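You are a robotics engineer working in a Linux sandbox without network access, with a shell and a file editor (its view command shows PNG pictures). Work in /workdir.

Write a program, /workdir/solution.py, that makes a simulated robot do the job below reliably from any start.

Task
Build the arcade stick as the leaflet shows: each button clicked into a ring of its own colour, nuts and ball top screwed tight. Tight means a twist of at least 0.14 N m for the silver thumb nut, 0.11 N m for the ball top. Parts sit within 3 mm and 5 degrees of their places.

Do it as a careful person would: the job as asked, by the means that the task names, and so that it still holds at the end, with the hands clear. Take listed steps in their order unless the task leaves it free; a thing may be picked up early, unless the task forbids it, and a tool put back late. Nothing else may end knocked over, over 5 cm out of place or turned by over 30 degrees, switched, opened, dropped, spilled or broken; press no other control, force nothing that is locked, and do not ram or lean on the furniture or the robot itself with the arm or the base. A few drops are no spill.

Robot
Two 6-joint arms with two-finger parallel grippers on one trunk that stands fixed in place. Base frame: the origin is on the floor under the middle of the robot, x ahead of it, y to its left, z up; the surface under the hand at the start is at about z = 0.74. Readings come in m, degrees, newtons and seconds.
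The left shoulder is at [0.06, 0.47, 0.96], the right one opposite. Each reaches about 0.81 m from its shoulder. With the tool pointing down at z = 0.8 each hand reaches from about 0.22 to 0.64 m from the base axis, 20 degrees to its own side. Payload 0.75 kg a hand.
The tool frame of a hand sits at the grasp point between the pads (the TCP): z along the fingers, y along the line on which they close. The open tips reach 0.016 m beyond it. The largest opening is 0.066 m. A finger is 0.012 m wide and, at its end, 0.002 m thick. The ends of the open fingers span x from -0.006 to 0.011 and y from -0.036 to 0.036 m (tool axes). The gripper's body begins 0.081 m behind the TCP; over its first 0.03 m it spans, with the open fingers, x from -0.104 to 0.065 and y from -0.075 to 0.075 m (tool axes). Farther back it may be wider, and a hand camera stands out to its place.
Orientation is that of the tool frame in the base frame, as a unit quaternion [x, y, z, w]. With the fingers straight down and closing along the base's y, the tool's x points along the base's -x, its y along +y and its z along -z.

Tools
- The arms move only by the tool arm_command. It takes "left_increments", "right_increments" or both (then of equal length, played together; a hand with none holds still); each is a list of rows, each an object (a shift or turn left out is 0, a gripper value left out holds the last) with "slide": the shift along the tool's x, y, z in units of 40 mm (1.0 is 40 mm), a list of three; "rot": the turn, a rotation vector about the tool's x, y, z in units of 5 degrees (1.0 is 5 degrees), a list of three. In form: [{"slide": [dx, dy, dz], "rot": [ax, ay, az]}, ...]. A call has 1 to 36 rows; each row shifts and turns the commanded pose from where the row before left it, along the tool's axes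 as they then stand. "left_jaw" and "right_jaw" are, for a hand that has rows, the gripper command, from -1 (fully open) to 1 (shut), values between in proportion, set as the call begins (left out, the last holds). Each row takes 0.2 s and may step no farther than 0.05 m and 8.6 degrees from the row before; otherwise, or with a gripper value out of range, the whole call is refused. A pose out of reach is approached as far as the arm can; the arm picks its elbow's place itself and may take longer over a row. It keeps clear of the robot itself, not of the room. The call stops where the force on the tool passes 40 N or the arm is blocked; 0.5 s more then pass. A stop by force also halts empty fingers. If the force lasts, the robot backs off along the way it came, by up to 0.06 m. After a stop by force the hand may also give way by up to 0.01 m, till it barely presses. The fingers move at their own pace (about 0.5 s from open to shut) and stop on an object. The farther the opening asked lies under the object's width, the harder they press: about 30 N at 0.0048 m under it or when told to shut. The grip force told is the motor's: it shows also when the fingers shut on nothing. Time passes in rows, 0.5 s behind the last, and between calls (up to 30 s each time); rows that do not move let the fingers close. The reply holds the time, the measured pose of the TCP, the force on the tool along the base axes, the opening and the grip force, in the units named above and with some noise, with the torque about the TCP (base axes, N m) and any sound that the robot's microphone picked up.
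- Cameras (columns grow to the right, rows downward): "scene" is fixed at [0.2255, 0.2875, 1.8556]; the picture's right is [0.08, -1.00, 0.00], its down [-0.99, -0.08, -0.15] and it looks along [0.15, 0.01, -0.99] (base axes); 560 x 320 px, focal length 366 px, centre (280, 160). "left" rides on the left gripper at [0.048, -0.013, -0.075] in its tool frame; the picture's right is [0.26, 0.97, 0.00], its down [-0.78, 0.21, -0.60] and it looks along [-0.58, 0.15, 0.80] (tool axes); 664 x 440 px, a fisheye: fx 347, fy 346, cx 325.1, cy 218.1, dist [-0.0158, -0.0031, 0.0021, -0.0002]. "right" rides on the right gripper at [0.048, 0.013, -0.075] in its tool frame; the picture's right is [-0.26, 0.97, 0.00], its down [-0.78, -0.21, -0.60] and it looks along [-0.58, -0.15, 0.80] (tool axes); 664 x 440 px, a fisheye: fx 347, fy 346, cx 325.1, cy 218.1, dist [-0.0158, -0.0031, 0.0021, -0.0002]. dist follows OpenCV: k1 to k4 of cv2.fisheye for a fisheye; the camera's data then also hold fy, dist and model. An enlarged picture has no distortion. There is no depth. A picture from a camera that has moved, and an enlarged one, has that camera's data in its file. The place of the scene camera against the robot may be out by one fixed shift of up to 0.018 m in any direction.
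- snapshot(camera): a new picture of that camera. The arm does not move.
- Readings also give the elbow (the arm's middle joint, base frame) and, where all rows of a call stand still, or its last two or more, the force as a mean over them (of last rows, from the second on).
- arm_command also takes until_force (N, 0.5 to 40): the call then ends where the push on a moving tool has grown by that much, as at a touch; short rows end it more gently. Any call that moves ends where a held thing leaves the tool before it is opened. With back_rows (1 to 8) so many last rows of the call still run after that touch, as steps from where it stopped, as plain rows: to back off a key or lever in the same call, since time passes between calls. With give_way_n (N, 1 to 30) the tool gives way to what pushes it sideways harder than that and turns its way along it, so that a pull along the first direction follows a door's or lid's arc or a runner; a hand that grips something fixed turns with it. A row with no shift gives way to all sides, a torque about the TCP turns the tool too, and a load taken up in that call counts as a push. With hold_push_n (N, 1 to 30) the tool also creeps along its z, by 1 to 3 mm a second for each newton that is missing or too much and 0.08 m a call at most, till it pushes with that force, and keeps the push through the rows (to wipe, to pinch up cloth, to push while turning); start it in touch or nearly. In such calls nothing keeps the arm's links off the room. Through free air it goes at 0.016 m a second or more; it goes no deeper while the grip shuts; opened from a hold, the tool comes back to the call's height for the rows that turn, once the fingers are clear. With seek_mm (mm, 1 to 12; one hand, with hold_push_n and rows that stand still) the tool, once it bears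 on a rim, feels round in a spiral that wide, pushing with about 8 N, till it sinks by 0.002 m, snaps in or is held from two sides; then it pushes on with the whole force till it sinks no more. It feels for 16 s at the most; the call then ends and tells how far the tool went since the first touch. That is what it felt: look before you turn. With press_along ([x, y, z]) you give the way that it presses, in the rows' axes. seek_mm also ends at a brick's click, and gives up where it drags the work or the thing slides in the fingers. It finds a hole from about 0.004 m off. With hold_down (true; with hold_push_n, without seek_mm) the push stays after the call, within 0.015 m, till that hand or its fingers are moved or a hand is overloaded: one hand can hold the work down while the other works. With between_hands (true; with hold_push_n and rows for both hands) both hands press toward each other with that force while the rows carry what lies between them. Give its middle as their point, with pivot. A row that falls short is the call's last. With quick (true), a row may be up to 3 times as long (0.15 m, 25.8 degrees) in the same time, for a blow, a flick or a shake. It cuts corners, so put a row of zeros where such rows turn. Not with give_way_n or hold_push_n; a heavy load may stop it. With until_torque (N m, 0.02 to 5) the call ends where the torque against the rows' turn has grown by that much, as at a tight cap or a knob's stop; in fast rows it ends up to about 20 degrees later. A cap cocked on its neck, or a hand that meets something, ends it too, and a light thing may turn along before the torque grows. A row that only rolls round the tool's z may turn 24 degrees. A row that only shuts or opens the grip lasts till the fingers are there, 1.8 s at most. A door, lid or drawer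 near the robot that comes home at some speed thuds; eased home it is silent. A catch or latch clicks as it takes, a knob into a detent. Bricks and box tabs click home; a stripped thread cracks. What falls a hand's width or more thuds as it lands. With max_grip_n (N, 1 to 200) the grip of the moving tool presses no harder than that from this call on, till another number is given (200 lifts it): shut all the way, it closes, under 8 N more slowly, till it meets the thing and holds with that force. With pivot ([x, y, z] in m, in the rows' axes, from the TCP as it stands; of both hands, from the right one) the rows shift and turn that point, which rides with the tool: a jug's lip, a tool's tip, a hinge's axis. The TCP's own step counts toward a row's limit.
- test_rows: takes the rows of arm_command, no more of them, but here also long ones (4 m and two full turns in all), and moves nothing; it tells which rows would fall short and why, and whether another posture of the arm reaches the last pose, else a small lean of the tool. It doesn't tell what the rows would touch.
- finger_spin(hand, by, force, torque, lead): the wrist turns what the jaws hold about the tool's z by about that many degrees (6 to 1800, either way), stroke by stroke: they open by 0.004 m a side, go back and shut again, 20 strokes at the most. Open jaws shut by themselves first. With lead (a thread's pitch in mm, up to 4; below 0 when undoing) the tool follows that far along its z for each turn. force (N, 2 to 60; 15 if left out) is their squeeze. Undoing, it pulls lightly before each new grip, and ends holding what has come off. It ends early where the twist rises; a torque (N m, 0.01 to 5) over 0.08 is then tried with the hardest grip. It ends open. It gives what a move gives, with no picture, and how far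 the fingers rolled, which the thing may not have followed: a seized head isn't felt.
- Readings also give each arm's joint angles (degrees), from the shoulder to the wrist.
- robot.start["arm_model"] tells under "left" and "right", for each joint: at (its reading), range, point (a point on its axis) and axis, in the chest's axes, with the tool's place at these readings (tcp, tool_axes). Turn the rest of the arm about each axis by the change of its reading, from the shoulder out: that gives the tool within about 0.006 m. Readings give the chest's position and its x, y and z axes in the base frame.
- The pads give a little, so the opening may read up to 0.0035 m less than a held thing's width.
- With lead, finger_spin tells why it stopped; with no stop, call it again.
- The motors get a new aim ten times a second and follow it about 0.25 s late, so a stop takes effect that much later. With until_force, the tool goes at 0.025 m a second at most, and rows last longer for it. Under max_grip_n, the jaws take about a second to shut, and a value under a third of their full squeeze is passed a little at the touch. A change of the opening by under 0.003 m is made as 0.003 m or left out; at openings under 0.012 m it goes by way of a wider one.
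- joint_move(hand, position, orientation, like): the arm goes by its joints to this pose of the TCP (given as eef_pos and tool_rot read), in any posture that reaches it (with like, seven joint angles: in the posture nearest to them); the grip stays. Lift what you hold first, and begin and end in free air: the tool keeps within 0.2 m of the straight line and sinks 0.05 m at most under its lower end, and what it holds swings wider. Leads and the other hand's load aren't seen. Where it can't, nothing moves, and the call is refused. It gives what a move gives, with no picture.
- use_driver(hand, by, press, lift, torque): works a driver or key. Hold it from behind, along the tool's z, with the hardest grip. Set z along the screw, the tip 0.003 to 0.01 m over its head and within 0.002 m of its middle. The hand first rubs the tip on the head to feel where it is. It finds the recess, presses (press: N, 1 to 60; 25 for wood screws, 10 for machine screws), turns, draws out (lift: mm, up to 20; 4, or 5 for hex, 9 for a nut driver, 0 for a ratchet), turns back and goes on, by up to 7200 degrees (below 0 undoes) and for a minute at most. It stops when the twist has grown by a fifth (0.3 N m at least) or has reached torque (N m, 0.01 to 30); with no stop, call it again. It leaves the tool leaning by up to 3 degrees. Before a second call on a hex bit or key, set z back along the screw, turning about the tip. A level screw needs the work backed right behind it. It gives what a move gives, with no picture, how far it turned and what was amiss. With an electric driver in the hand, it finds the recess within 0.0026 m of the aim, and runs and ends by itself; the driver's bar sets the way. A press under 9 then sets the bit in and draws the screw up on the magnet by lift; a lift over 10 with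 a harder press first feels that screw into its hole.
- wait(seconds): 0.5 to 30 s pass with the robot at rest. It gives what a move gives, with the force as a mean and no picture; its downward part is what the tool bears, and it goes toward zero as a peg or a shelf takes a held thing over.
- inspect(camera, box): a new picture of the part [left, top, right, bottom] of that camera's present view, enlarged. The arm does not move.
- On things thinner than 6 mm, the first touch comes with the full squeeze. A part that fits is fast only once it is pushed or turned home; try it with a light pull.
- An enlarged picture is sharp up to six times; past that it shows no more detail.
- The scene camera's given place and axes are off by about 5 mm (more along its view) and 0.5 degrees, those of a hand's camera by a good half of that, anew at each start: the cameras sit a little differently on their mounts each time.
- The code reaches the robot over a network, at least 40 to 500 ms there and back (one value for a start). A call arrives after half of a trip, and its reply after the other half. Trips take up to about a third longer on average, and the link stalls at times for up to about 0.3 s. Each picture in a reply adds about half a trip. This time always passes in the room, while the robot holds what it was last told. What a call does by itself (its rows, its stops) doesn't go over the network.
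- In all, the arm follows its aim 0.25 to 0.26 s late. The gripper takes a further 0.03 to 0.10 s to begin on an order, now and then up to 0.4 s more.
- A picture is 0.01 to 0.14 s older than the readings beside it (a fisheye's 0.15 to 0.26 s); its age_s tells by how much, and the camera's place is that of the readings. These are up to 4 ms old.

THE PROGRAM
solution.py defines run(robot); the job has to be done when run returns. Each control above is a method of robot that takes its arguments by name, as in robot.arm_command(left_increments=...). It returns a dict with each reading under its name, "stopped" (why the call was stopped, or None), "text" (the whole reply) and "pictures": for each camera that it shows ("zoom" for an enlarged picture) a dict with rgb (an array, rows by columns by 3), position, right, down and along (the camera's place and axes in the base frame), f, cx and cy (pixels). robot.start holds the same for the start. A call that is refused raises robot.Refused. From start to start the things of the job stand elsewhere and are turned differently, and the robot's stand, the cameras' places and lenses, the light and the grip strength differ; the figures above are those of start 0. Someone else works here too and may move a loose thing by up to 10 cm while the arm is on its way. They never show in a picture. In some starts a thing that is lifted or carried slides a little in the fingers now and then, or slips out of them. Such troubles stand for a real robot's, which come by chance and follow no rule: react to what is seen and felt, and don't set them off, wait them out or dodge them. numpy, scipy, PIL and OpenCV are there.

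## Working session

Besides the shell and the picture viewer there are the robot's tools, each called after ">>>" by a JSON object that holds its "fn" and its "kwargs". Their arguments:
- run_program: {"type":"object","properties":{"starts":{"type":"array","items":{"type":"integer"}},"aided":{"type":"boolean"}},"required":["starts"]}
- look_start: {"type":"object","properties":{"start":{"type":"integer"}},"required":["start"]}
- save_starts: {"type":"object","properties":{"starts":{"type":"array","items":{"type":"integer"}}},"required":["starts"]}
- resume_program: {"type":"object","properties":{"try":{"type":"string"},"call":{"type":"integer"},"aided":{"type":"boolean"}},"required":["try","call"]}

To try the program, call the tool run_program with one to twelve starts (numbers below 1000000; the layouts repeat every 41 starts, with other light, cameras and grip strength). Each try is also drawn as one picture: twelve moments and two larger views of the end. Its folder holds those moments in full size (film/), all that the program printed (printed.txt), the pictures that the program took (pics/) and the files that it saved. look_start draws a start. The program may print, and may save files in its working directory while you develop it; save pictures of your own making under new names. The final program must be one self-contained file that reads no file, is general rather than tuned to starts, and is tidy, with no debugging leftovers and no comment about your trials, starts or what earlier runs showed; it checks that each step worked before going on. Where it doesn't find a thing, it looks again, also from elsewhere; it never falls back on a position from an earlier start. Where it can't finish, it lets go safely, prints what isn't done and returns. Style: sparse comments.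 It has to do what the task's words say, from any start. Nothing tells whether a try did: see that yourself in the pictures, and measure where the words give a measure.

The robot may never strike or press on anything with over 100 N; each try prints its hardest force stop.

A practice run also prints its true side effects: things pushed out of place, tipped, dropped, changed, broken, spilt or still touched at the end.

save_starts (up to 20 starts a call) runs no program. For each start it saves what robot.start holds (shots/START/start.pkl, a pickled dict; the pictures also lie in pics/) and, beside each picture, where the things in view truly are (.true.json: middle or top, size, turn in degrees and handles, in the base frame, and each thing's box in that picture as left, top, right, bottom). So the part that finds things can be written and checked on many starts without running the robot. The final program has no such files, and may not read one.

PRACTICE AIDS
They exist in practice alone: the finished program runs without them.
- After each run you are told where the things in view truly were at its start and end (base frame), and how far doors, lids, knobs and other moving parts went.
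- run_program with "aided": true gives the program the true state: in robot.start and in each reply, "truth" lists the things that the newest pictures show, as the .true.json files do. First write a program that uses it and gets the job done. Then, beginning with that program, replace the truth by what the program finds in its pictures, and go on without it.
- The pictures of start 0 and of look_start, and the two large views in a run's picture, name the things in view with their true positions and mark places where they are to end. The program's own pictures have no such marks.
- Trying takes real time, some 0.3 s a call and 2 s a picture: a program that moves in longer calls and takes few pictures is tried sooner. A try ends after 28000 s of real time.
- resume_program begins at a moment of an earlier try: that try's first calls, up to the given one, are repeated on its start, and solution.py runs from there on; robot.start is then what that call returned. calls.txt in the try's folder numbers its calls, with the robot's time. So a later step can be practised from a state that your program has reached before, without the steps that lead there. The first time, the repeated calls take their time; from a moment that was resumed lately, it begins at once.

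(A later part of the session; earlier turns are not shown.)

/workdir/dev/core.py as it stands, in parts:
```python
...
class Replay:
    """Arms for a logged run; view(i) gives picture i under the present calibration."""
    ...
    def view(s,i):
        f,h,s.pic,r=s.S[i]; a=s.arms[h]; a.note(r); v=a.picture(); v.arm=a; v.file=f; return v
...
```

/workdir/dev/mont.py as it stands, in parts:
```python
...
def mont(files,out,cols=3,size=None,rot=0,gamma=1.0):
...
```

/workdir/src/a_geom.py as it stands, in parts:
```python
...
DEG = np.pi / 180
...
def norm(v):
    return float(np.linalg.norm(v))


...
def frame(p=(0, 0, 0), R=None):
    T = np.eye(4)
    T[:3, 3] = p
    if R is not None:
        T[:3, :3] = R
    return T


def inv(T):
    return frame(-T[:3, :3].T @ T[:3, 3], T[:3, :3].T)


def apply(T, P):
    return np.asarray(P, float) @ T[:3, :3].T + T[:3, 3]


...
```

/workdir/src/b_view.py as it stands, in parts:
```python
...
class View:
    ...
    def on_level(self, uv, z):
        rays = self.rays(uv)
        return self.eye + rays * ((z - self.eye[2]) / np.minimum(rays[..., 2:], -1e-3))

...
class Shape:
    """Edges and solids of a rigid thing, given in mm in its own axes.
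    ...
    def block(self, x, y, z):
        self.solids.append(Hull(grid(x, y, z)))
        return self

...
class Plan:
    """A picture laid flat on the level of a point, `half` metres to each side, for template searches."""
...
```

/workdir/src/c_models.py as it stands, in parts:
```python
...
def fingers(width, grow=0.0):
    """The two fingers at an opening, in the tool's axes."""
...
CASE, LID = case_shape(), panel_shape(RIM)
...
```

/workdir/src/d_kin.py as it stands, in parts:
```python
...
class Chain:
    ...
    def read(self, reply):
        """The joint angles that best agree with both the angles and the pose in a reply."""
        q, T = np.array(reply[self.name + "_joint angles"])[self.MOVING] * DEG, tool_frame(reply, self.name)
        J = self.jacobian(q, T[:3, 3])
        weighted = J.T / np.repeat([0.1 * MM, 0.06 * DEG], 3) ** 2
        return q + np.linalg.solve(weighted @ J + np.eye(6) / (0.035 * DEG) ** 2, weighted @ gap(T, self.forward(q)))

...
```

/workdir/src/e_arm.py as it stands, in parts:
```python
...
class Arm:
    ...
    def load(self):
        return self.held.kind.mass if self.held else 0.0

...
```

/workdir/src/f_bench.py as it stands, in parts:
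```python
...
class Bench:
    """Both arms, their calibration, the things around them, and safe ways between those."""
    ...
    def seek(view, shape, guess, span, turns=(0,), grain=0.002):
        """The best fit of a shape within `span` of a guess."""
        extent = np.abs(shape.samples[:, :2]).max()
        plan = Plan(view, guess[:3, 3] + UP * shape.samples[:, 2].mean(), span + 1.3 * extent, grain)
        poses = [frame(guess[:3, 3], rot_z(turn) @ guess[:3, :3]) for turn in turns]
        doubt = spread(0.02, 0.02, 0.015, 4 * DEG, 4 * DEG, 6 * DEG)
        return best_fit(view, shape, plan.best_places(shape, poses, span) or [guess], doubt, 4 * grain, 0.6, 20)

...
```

View /workdir/pics/v.png

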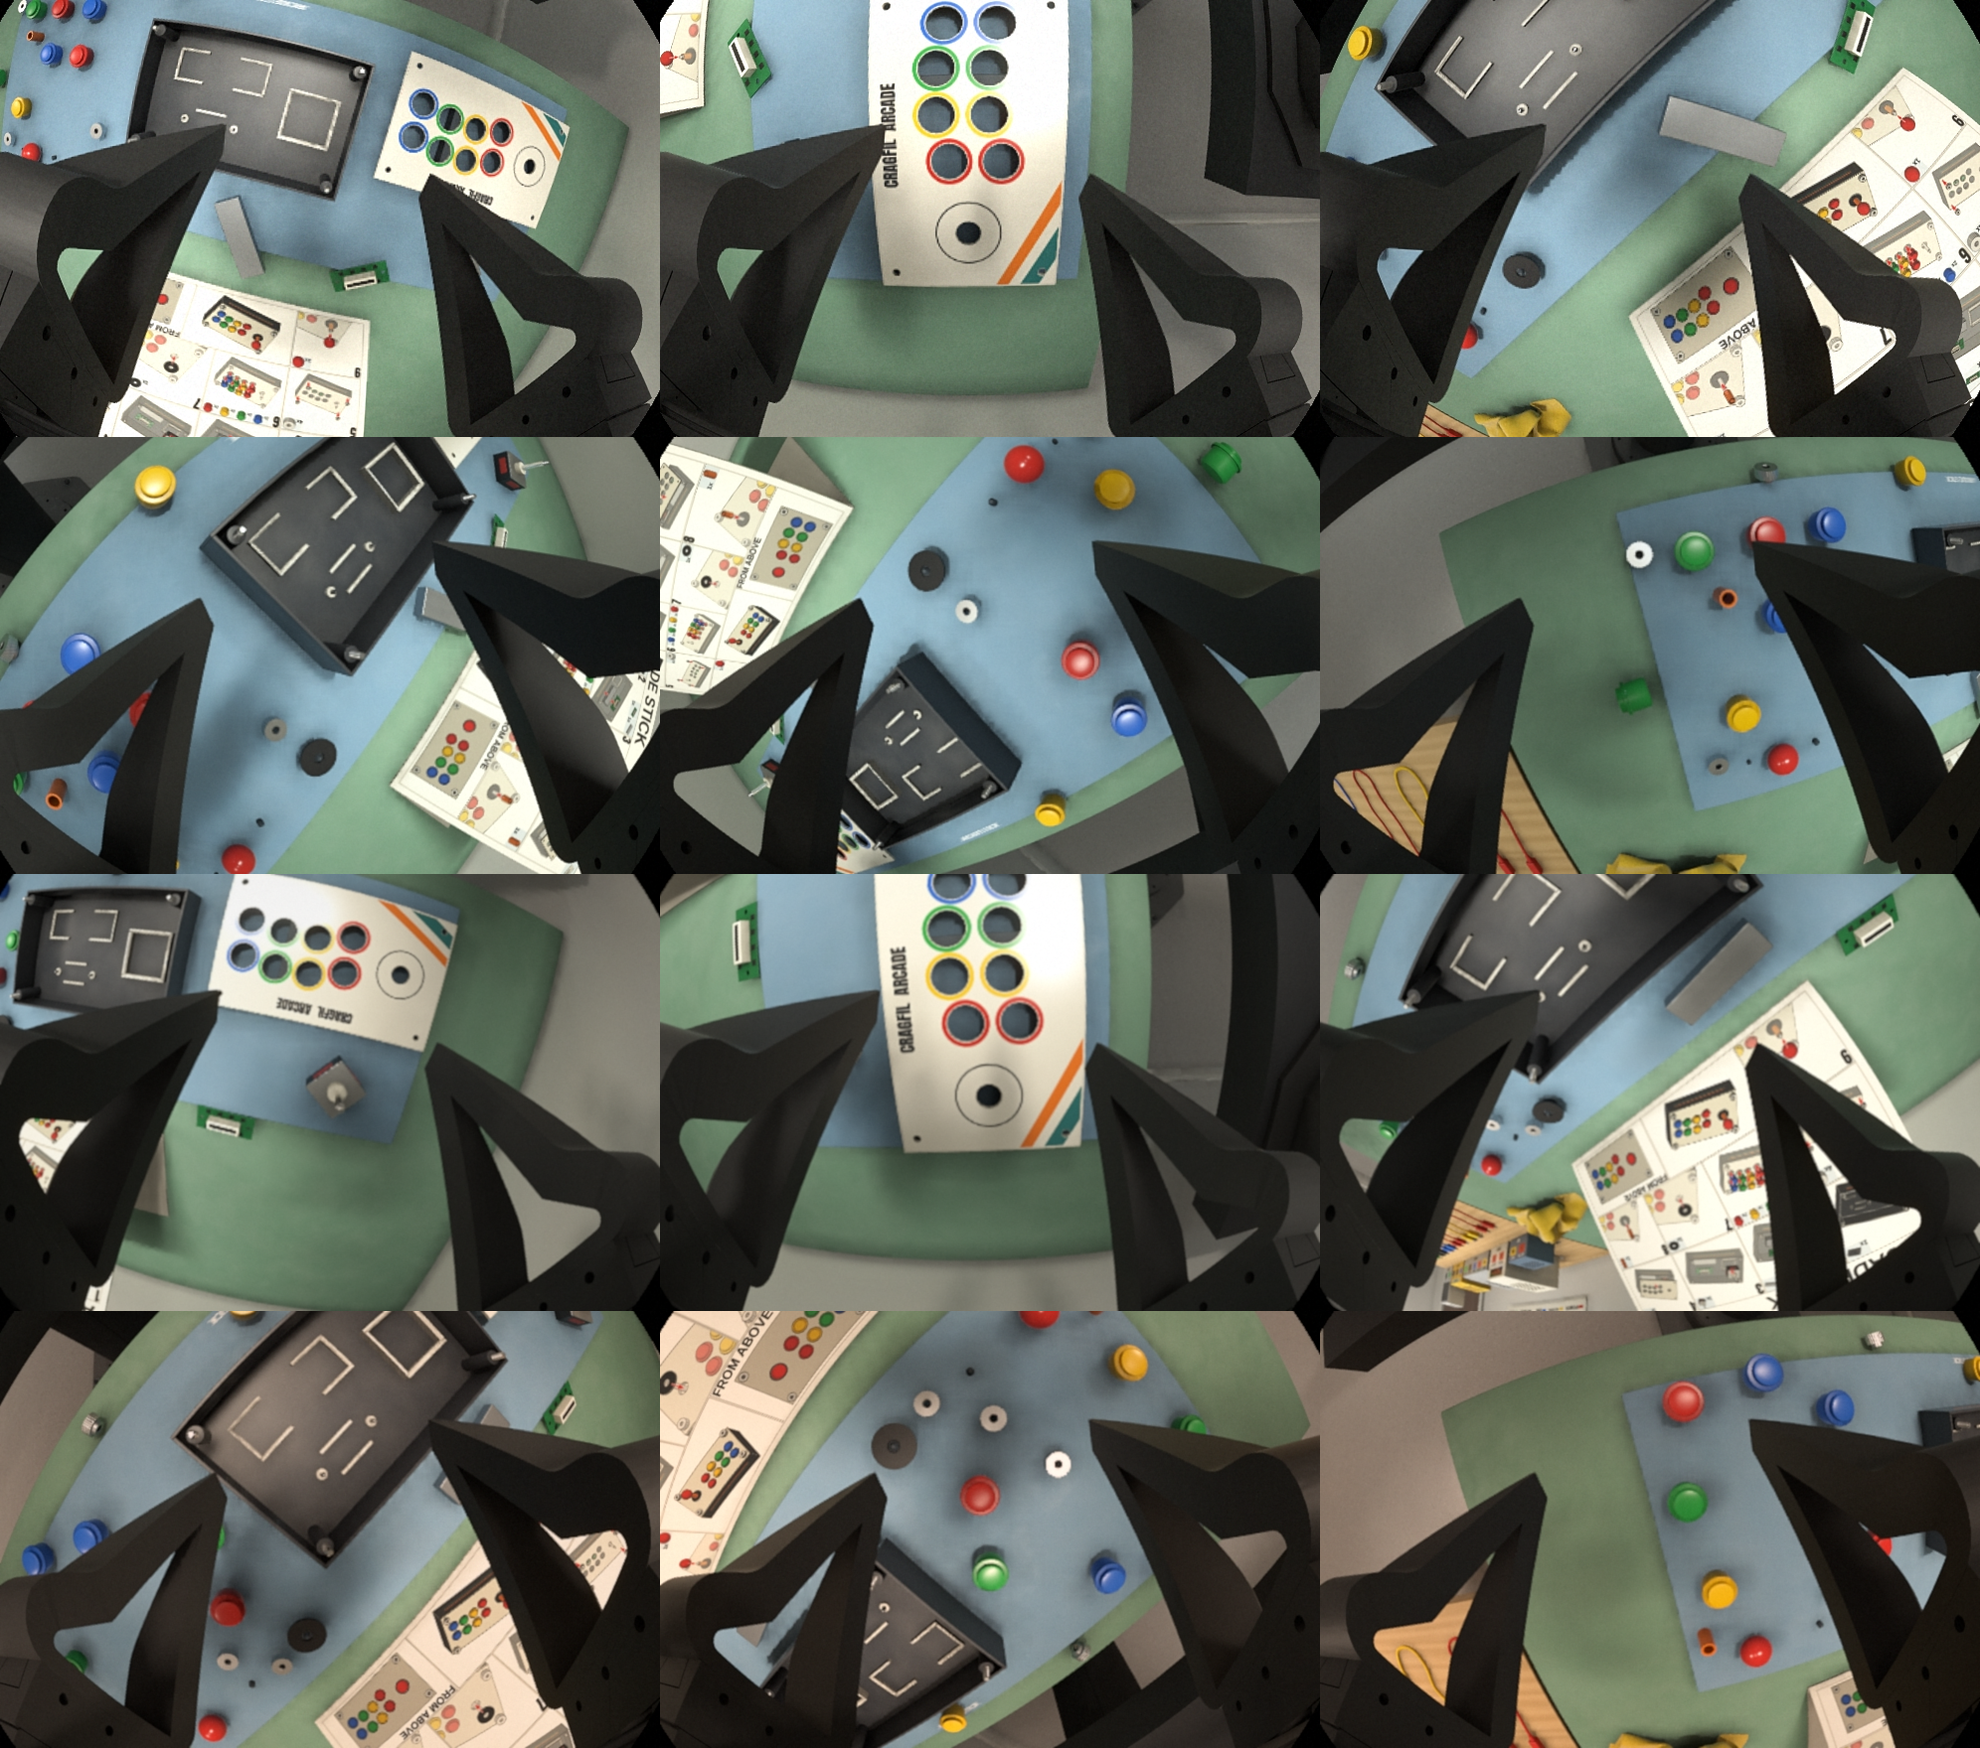

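```bash
cd /workdir; cat > /tmp/c.py <<'E'
import time
from scipy import ndimage
def tint(rgb):
    l=np.log(rgb+8.); return np.stack([l[...,0]-l[...,1],l[...,2]-l[...,1],l.mean(-1)],-1)
ims=[]
for n,ii in((2,(3,7)),(13,(5,9)),(14,(3,7)),(19,(5,7)),(6,(3,9)),(18,(5,7))):
    R=Replay(f'011_start{n}')
    PC=np.array([t['centre'] for t in R.start['truth'] if t['name']=='button panel'][0])+[.035,-.3,-.022]
    for i in ii:
        v=R.view(i); t=time.time()
        v.blockers=[(fingers(v.arm.width,3),v.arm.T)]
        mid=v.on_level([332,170],.755); plan=Plan(v,mid,.24,.002)
        box=Shape().block((-80,80),(-130,130),(0,52)); f=Bench.seek(v,CASE,frame(PC),.05,np.arange(-9,10,3)*DEG)
        v.blockers+=[(box,f.T if f.score>.3 else frame(PC))]; t=time.time(); plan=Plan(v,mid,.24,.002)
        seen=plan.seen
        near=ndimage.distance_transform_edt(~seen,return_distances=False,return_indices=True)
        rgb=plan.rgb; ground=cv2.medianBlur(rgb[tuple(near)].astype('u1'),55)
        d=tint(rgb)-tint(ground)
        odd=np.linalg.norm(d*[1/.16,1/.16,0],axis=-1)**2+(np.maximum(d[...,2],0)/.3)**2+(np.minimum(d[...,2],0)/.9)**2
        mask=ndimage.binary_fill_holes((odd>1)&seen); mask=cv2.morphologyEx(mask.astype('u1'),cv2.MORPH_OPEN,np.ones((2,2)))>0
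        g=tint(ground); print(n,i,round(time.time()-t,2),np.percentile(g[seen][:,0],[10,50,90]).round(2),np.percentile(g[seen][:,1],[10,30,50,70,90]).round(2))
        im=(rgb*np.where(seen,1,.4)[...,None]).astype('u1'); im=cv2.resize(im,None,fx=2,fy=2,interpolation=cv2.INTER_CUBIC)
        c,_=cv2.findContours(cv2.resize(mask.astype('u1'),None,fx=2,fy=2,interpolation=0),cv2.RETR_LIST,cv2.CHAIN_APPROX_NONE); cv2.drawContours(im,c,-1,(255,0,255),1); ims.append(im)
mont(ims,'/workdir/pics/v.png',4,482)
E
dev/py < /tmp/c.py
```

```text
2 3 0.02 [-0.2  -0.18  0.04] [-0.18 -0.16 -0.12 -0.04  0.08]
2 7 0.02 [-0.22 -0.21 -0.16] [-0.19 -0.16  0.03  0.08  0.08]
13 5 0.02 [-0.1  -0.08  0.11] [-0.22 -0.16 -0.11  0.01  0.03]
13 9 0.02 [-0.11 -0.09  0.13] [-0.26 -0.24 -0.19 -0.12  0.01]
14 3 0.02 [-0.2  -0.14  0.02] [-0.17 -0.11 -0.05 -0.02  0.07]
14 7 0.02 [-0.15 -0.13  0.03] [-0.21 -0.13 -0.03  0.05  0.06]
19 5 0.02 [-0.2  -0.18  0.02] [-0.12 -0.06 -0.01  0.11  0.13]
19 7 0.02 [-0.21 -0.2  -0.15] [-0.14 -0.1   0.05  0.12  0.13]
6 3 0.02 [-0.24 -0.06  0.01] [-0.09 -0.05 -0.02  0.06  0.12]
6 9 0.02 [-0.28 -0.27 -0.03] [-0.16 -0.14 -0.1  -0.04  0.13]
18 5 0.02 [-0.2  -0.19 -0.07] [-0.11 -0.1  -0.07  0.1   0.15]
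18 7 0.02 [-0.2  -0.18 -0.13] [-0.11 -0.08  0.07  0.14  0.15]
```

View /workdir/pics/v.png

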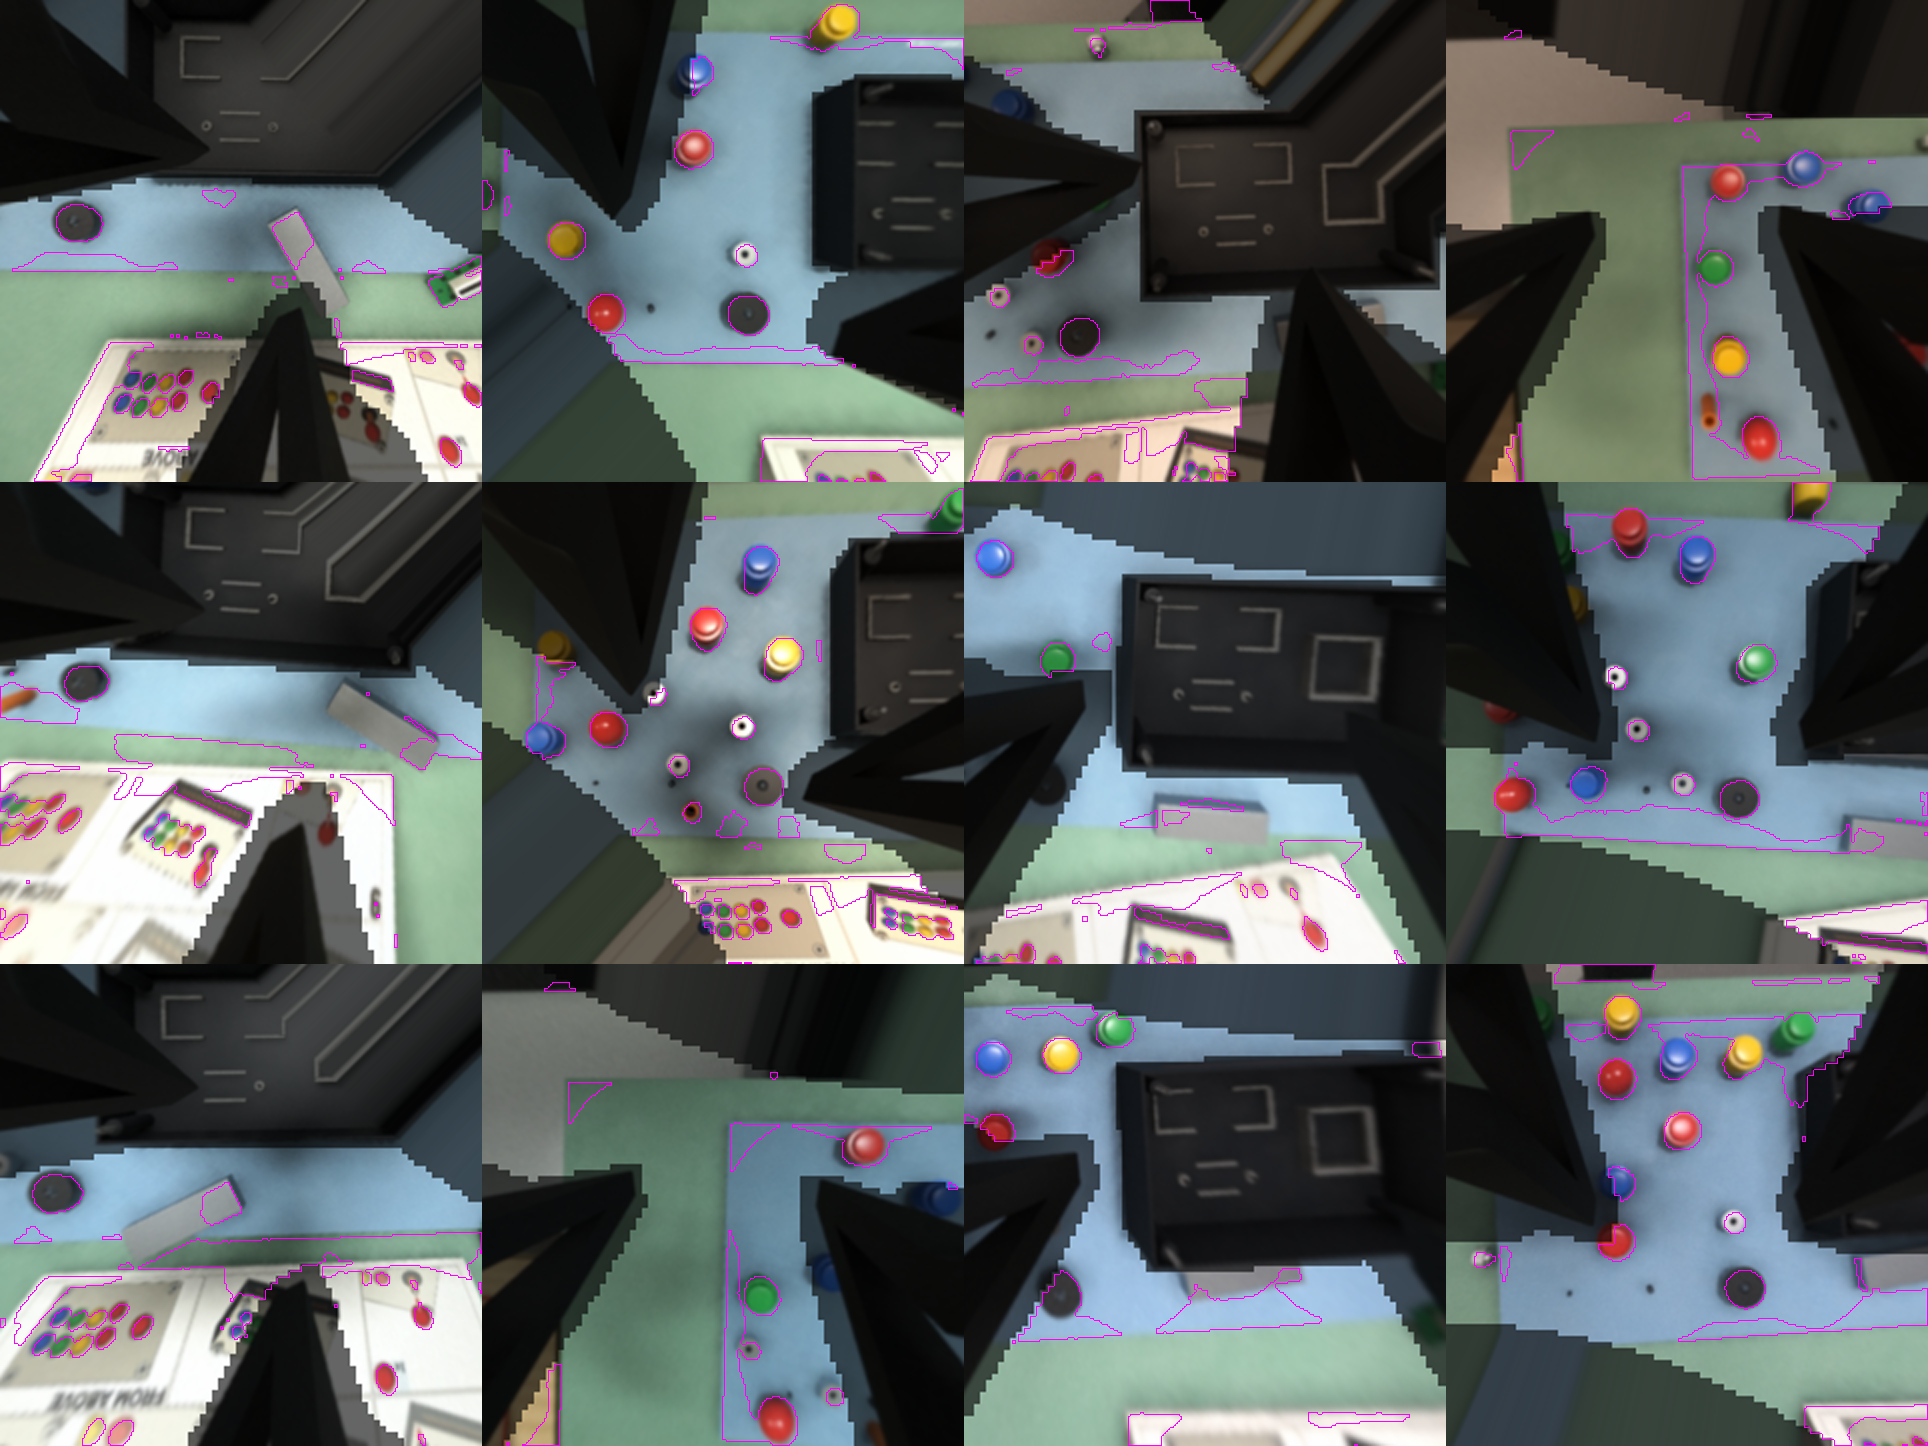

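```bash
cd /workdir; python3 - <<'E'
s=open('/tmp/c.py').read()
a=s.index("        near=nd"); b=s.index("mont(ims")
s=s[:a]+'''        loc=apply(inv(frame(PC)),plan.points); seen=seen&(loc[...,0]>-.2)&(loc[...,0]<.21)
        g=tint(plan.rgb); bg=np.median(g[...,0][seen]); d=g[...,0]-bg
        im=np.stack([128+d*500,128-np.abs(d)*300+(g[...,0]+g[...,1]<-.23)*30,128-d*500],-1).clip(0,255)
        im=(im*np.where(seen,1,.3)[...,None]).astype('u1'); im=cv2.resize(im,None,fx=2,fy=2,interpolation=cv2.INTER_CUBIC)
        mask=((d>.1)|(d<-.2))&seen
        c,_=cv2.findContours(cv2.resize(mask.astype('u1'),None,fx=2,fy=2,interpolation=0),cv2.RETR_LIST,cv2.CHAIN_APPROX_NONE); cv2.drawContours(im,c,-1,(255,255,255),1); ims.append(im)
'''+s[b:]
open('/tmp/c.py','w').write(s)
E
dev/py < /tmp/c.py
```

```text
(no output)
```

View /workdir/pics/v.png

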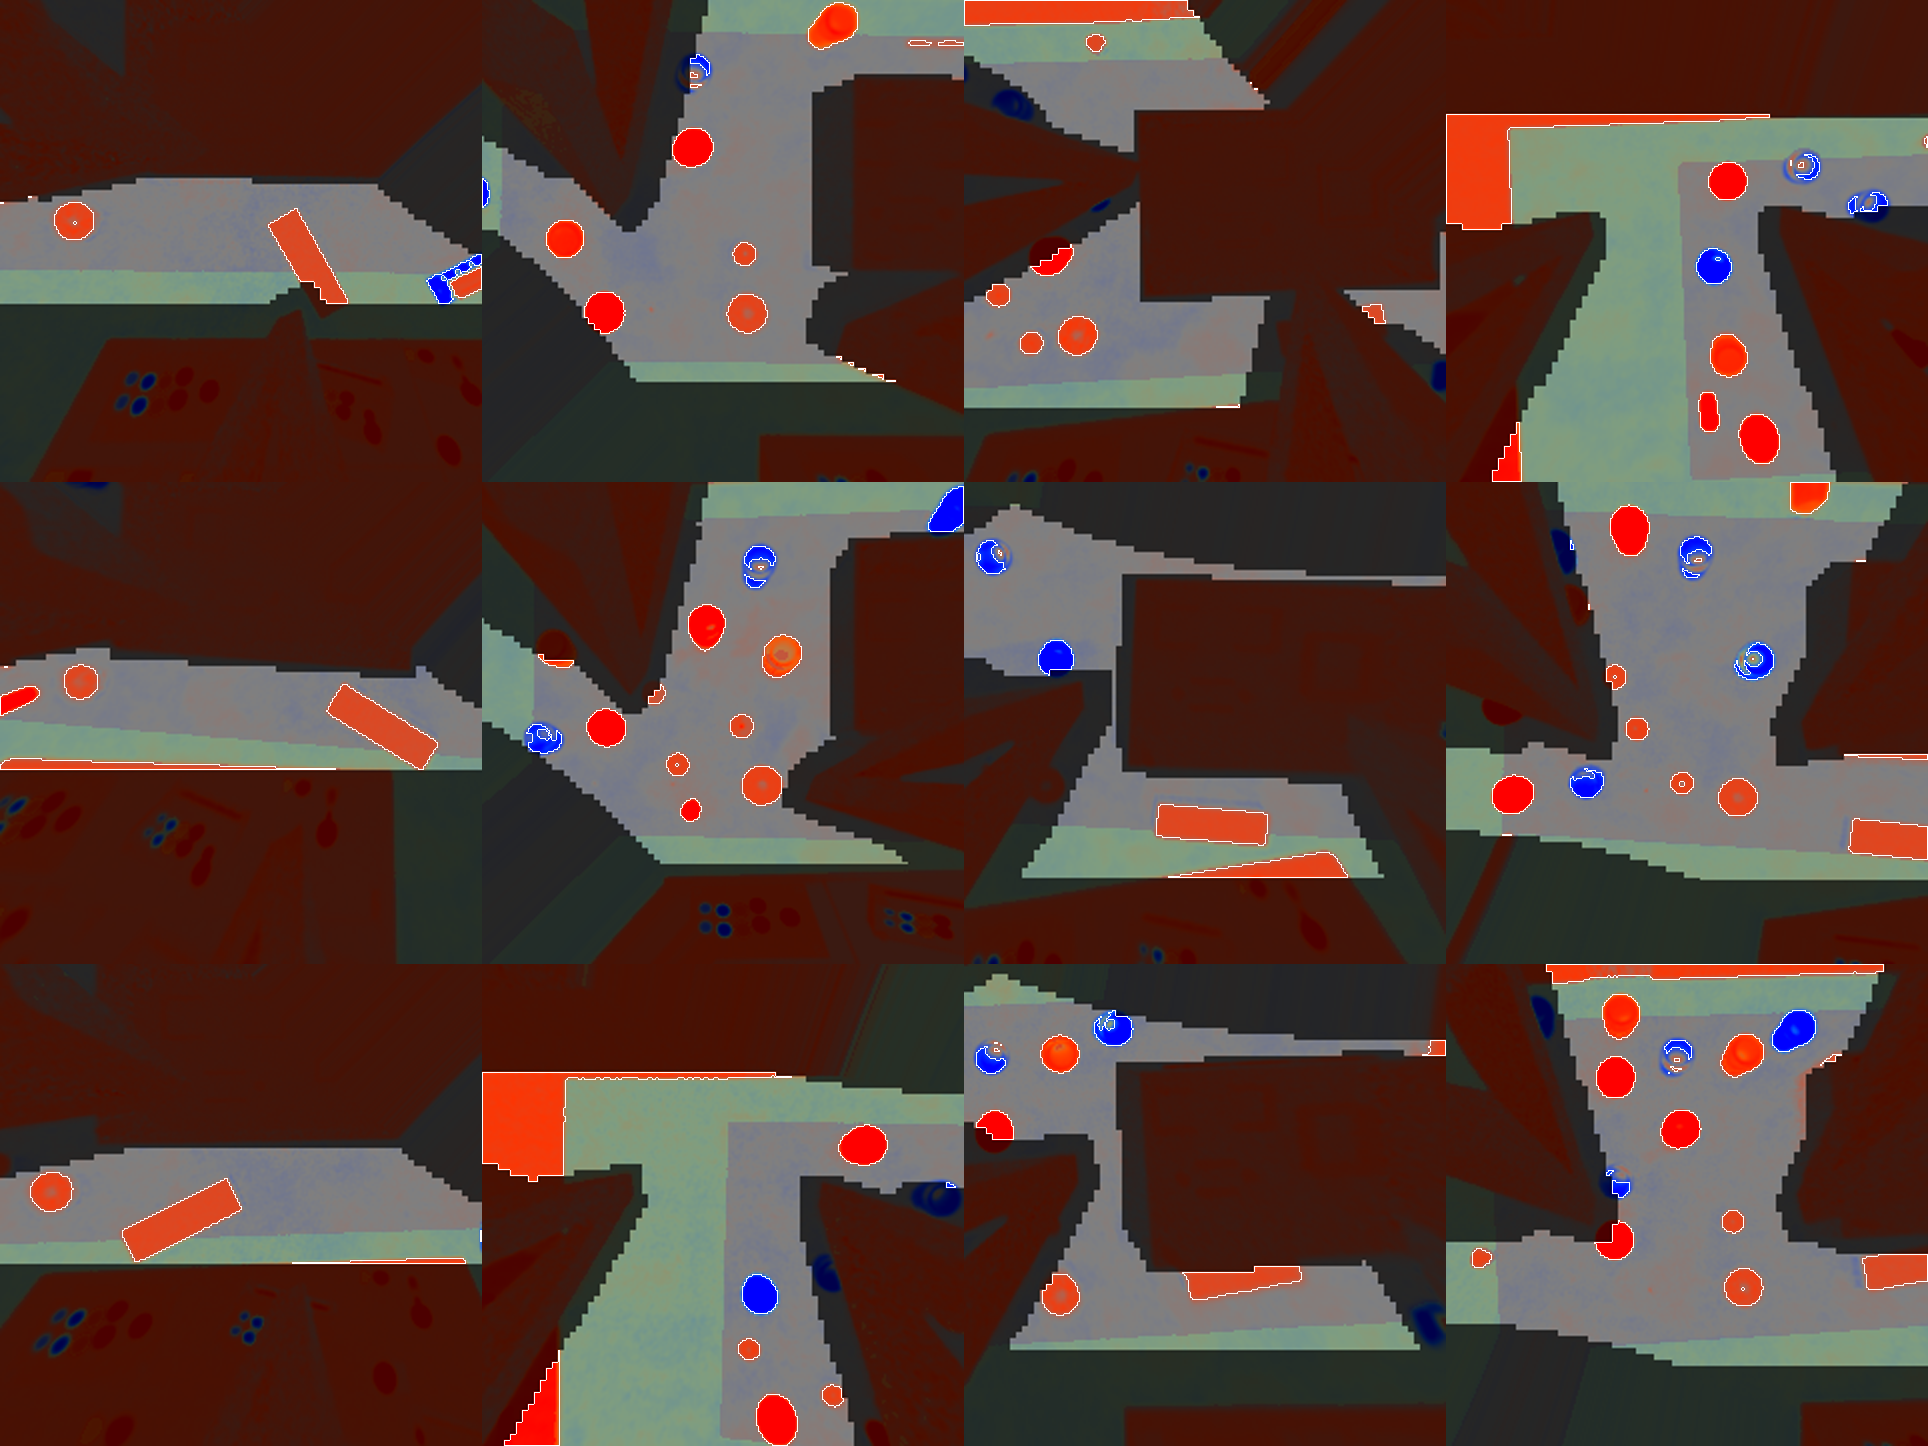

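```bash
cd /workdir
dev/py <<'E'
seen={}
for d in sorted(glob.glob('/workdir/runs/0[12]*')):
    try: L=pickle.load(open(d+'/log.pkl','rb'))
    except: continue
    for n,k,r,p in L:
        for t in r.get('truth') or []:
            if 'ball' in t['name'] or 'sleeve' in t['name'] and t['tilt']>1: seen.setdefault((int(d.split('start')[1]),t['name']),(t['centre'],t['tilt'],t['size']))
for n in range(20):
    for f in glob.glob(f'/workdir/shots/{n}/**/*.true.json',recursive=True):
        for t in json.load(open(f))['things']:
            if 'ball' in t['name'] or t['tilt']>1 and 'button' not in t['name']: seen.setdefault((n,t['name']),(t['centre'],t['tilt'],t['size']))
for k in sorted(seen): print(k,*seen[k])
E
grep -h -B3 -A6 "blocked" runs/020_start1/log.txt | cut -c1-190 | head -16; grep -h "body" runs/020_*/log.txt | cut -c1-330 | head -3
```

```text
(2, 'encoder board') [0.629, 0.48, 0.755] 12 [0.08, 0.038, 0.015]
(2, 'silver thumb nut') [0.288, -0.02, 0.75] 52 [0.022, 0.021, 0.014]
(6, 'encoder board') [0.632, 0.435, 0.754] 16 [0.08, 0.038, 0.015]
(12, 'silver thumb nut') [0.286, -0.203, 0.749] 16 [0.022, 0.021, 0.014]
(13, 'encoder board') [0.644, 0.289, 0.752] 12 [0.08, 0.038, 0.015]
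(13, 'silver thumb nut') [0.281, -0.097, 0.75] 90 [0.022, 0.021, 0.014]
(14, 'encoder board') [0.654, 0.359, 0.752] 6 [0.08, 0.038, 0.015]
(14, 'silver thumb nut') [0.283, -0.332, 0.75] 90 [0.022, 0.021, 0.014]
(18, 'silver thumb nut') [0.579, -0.173, 0.75] 90 [0.022, 0.021, 0.014]
(19, 'silver thumb nut') [0.634, -0.203, 0.751] 53 [0.022, 0.021, 0.014]
  76  118s grasp [ 0.2 -0.  -0.8  0.2  0.4  0.1] opening 0.046
  77  119s width 0.0338
  79  123s hoist [ 65.8  23.1 106.7] 1.678 0.8411
  80  125s    > arm_command {'stopped': 'stopped in row 4 (left hand): the arm was blocked; the commanded pose is now the measured one', 'stops so far': 1, 'stopped in row 4 (left hand)': 't
  80  125s hoist [ 65.7  23.5 116.9] 1.365 0.8519
  81  125s grip weight 0.58/168 [-0.   0.9 -0.7  0.1  0.   0.2] pic81
  82  131s    > arm_command {'stops so far': 1}
  83  131s grip weight 0.57/159 [  0.1   0.    0.8 -10.5   0.4  -0.5] pic83
  83  131s track left 0.66/157 [-0.   0.9  0.7  0.1 -0.   0.1] pic83
  84  133s    > arm_command {'stops so far': 1}
  98  155s    > arm_command {'left hand out of reach, approached as far as the arm can': "row 1 (row 1: the arm would meet the robot's body; short by 0.007 m and 0.0 degrees)"}
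 100  157s    > arm_command {'left hand out of reach, approached as far as the arm can': "row 1 (row 1: the arm would meet the robot's body; short by 0.004 m and 0.0 degrees)"}
 102  160s    > arm_command {'left hand out of reach, approached as far as the arm can': "row 2 (row 2: the arm would meet the robot's body; short by 0.003 m and 0.0 degrees)"}
```

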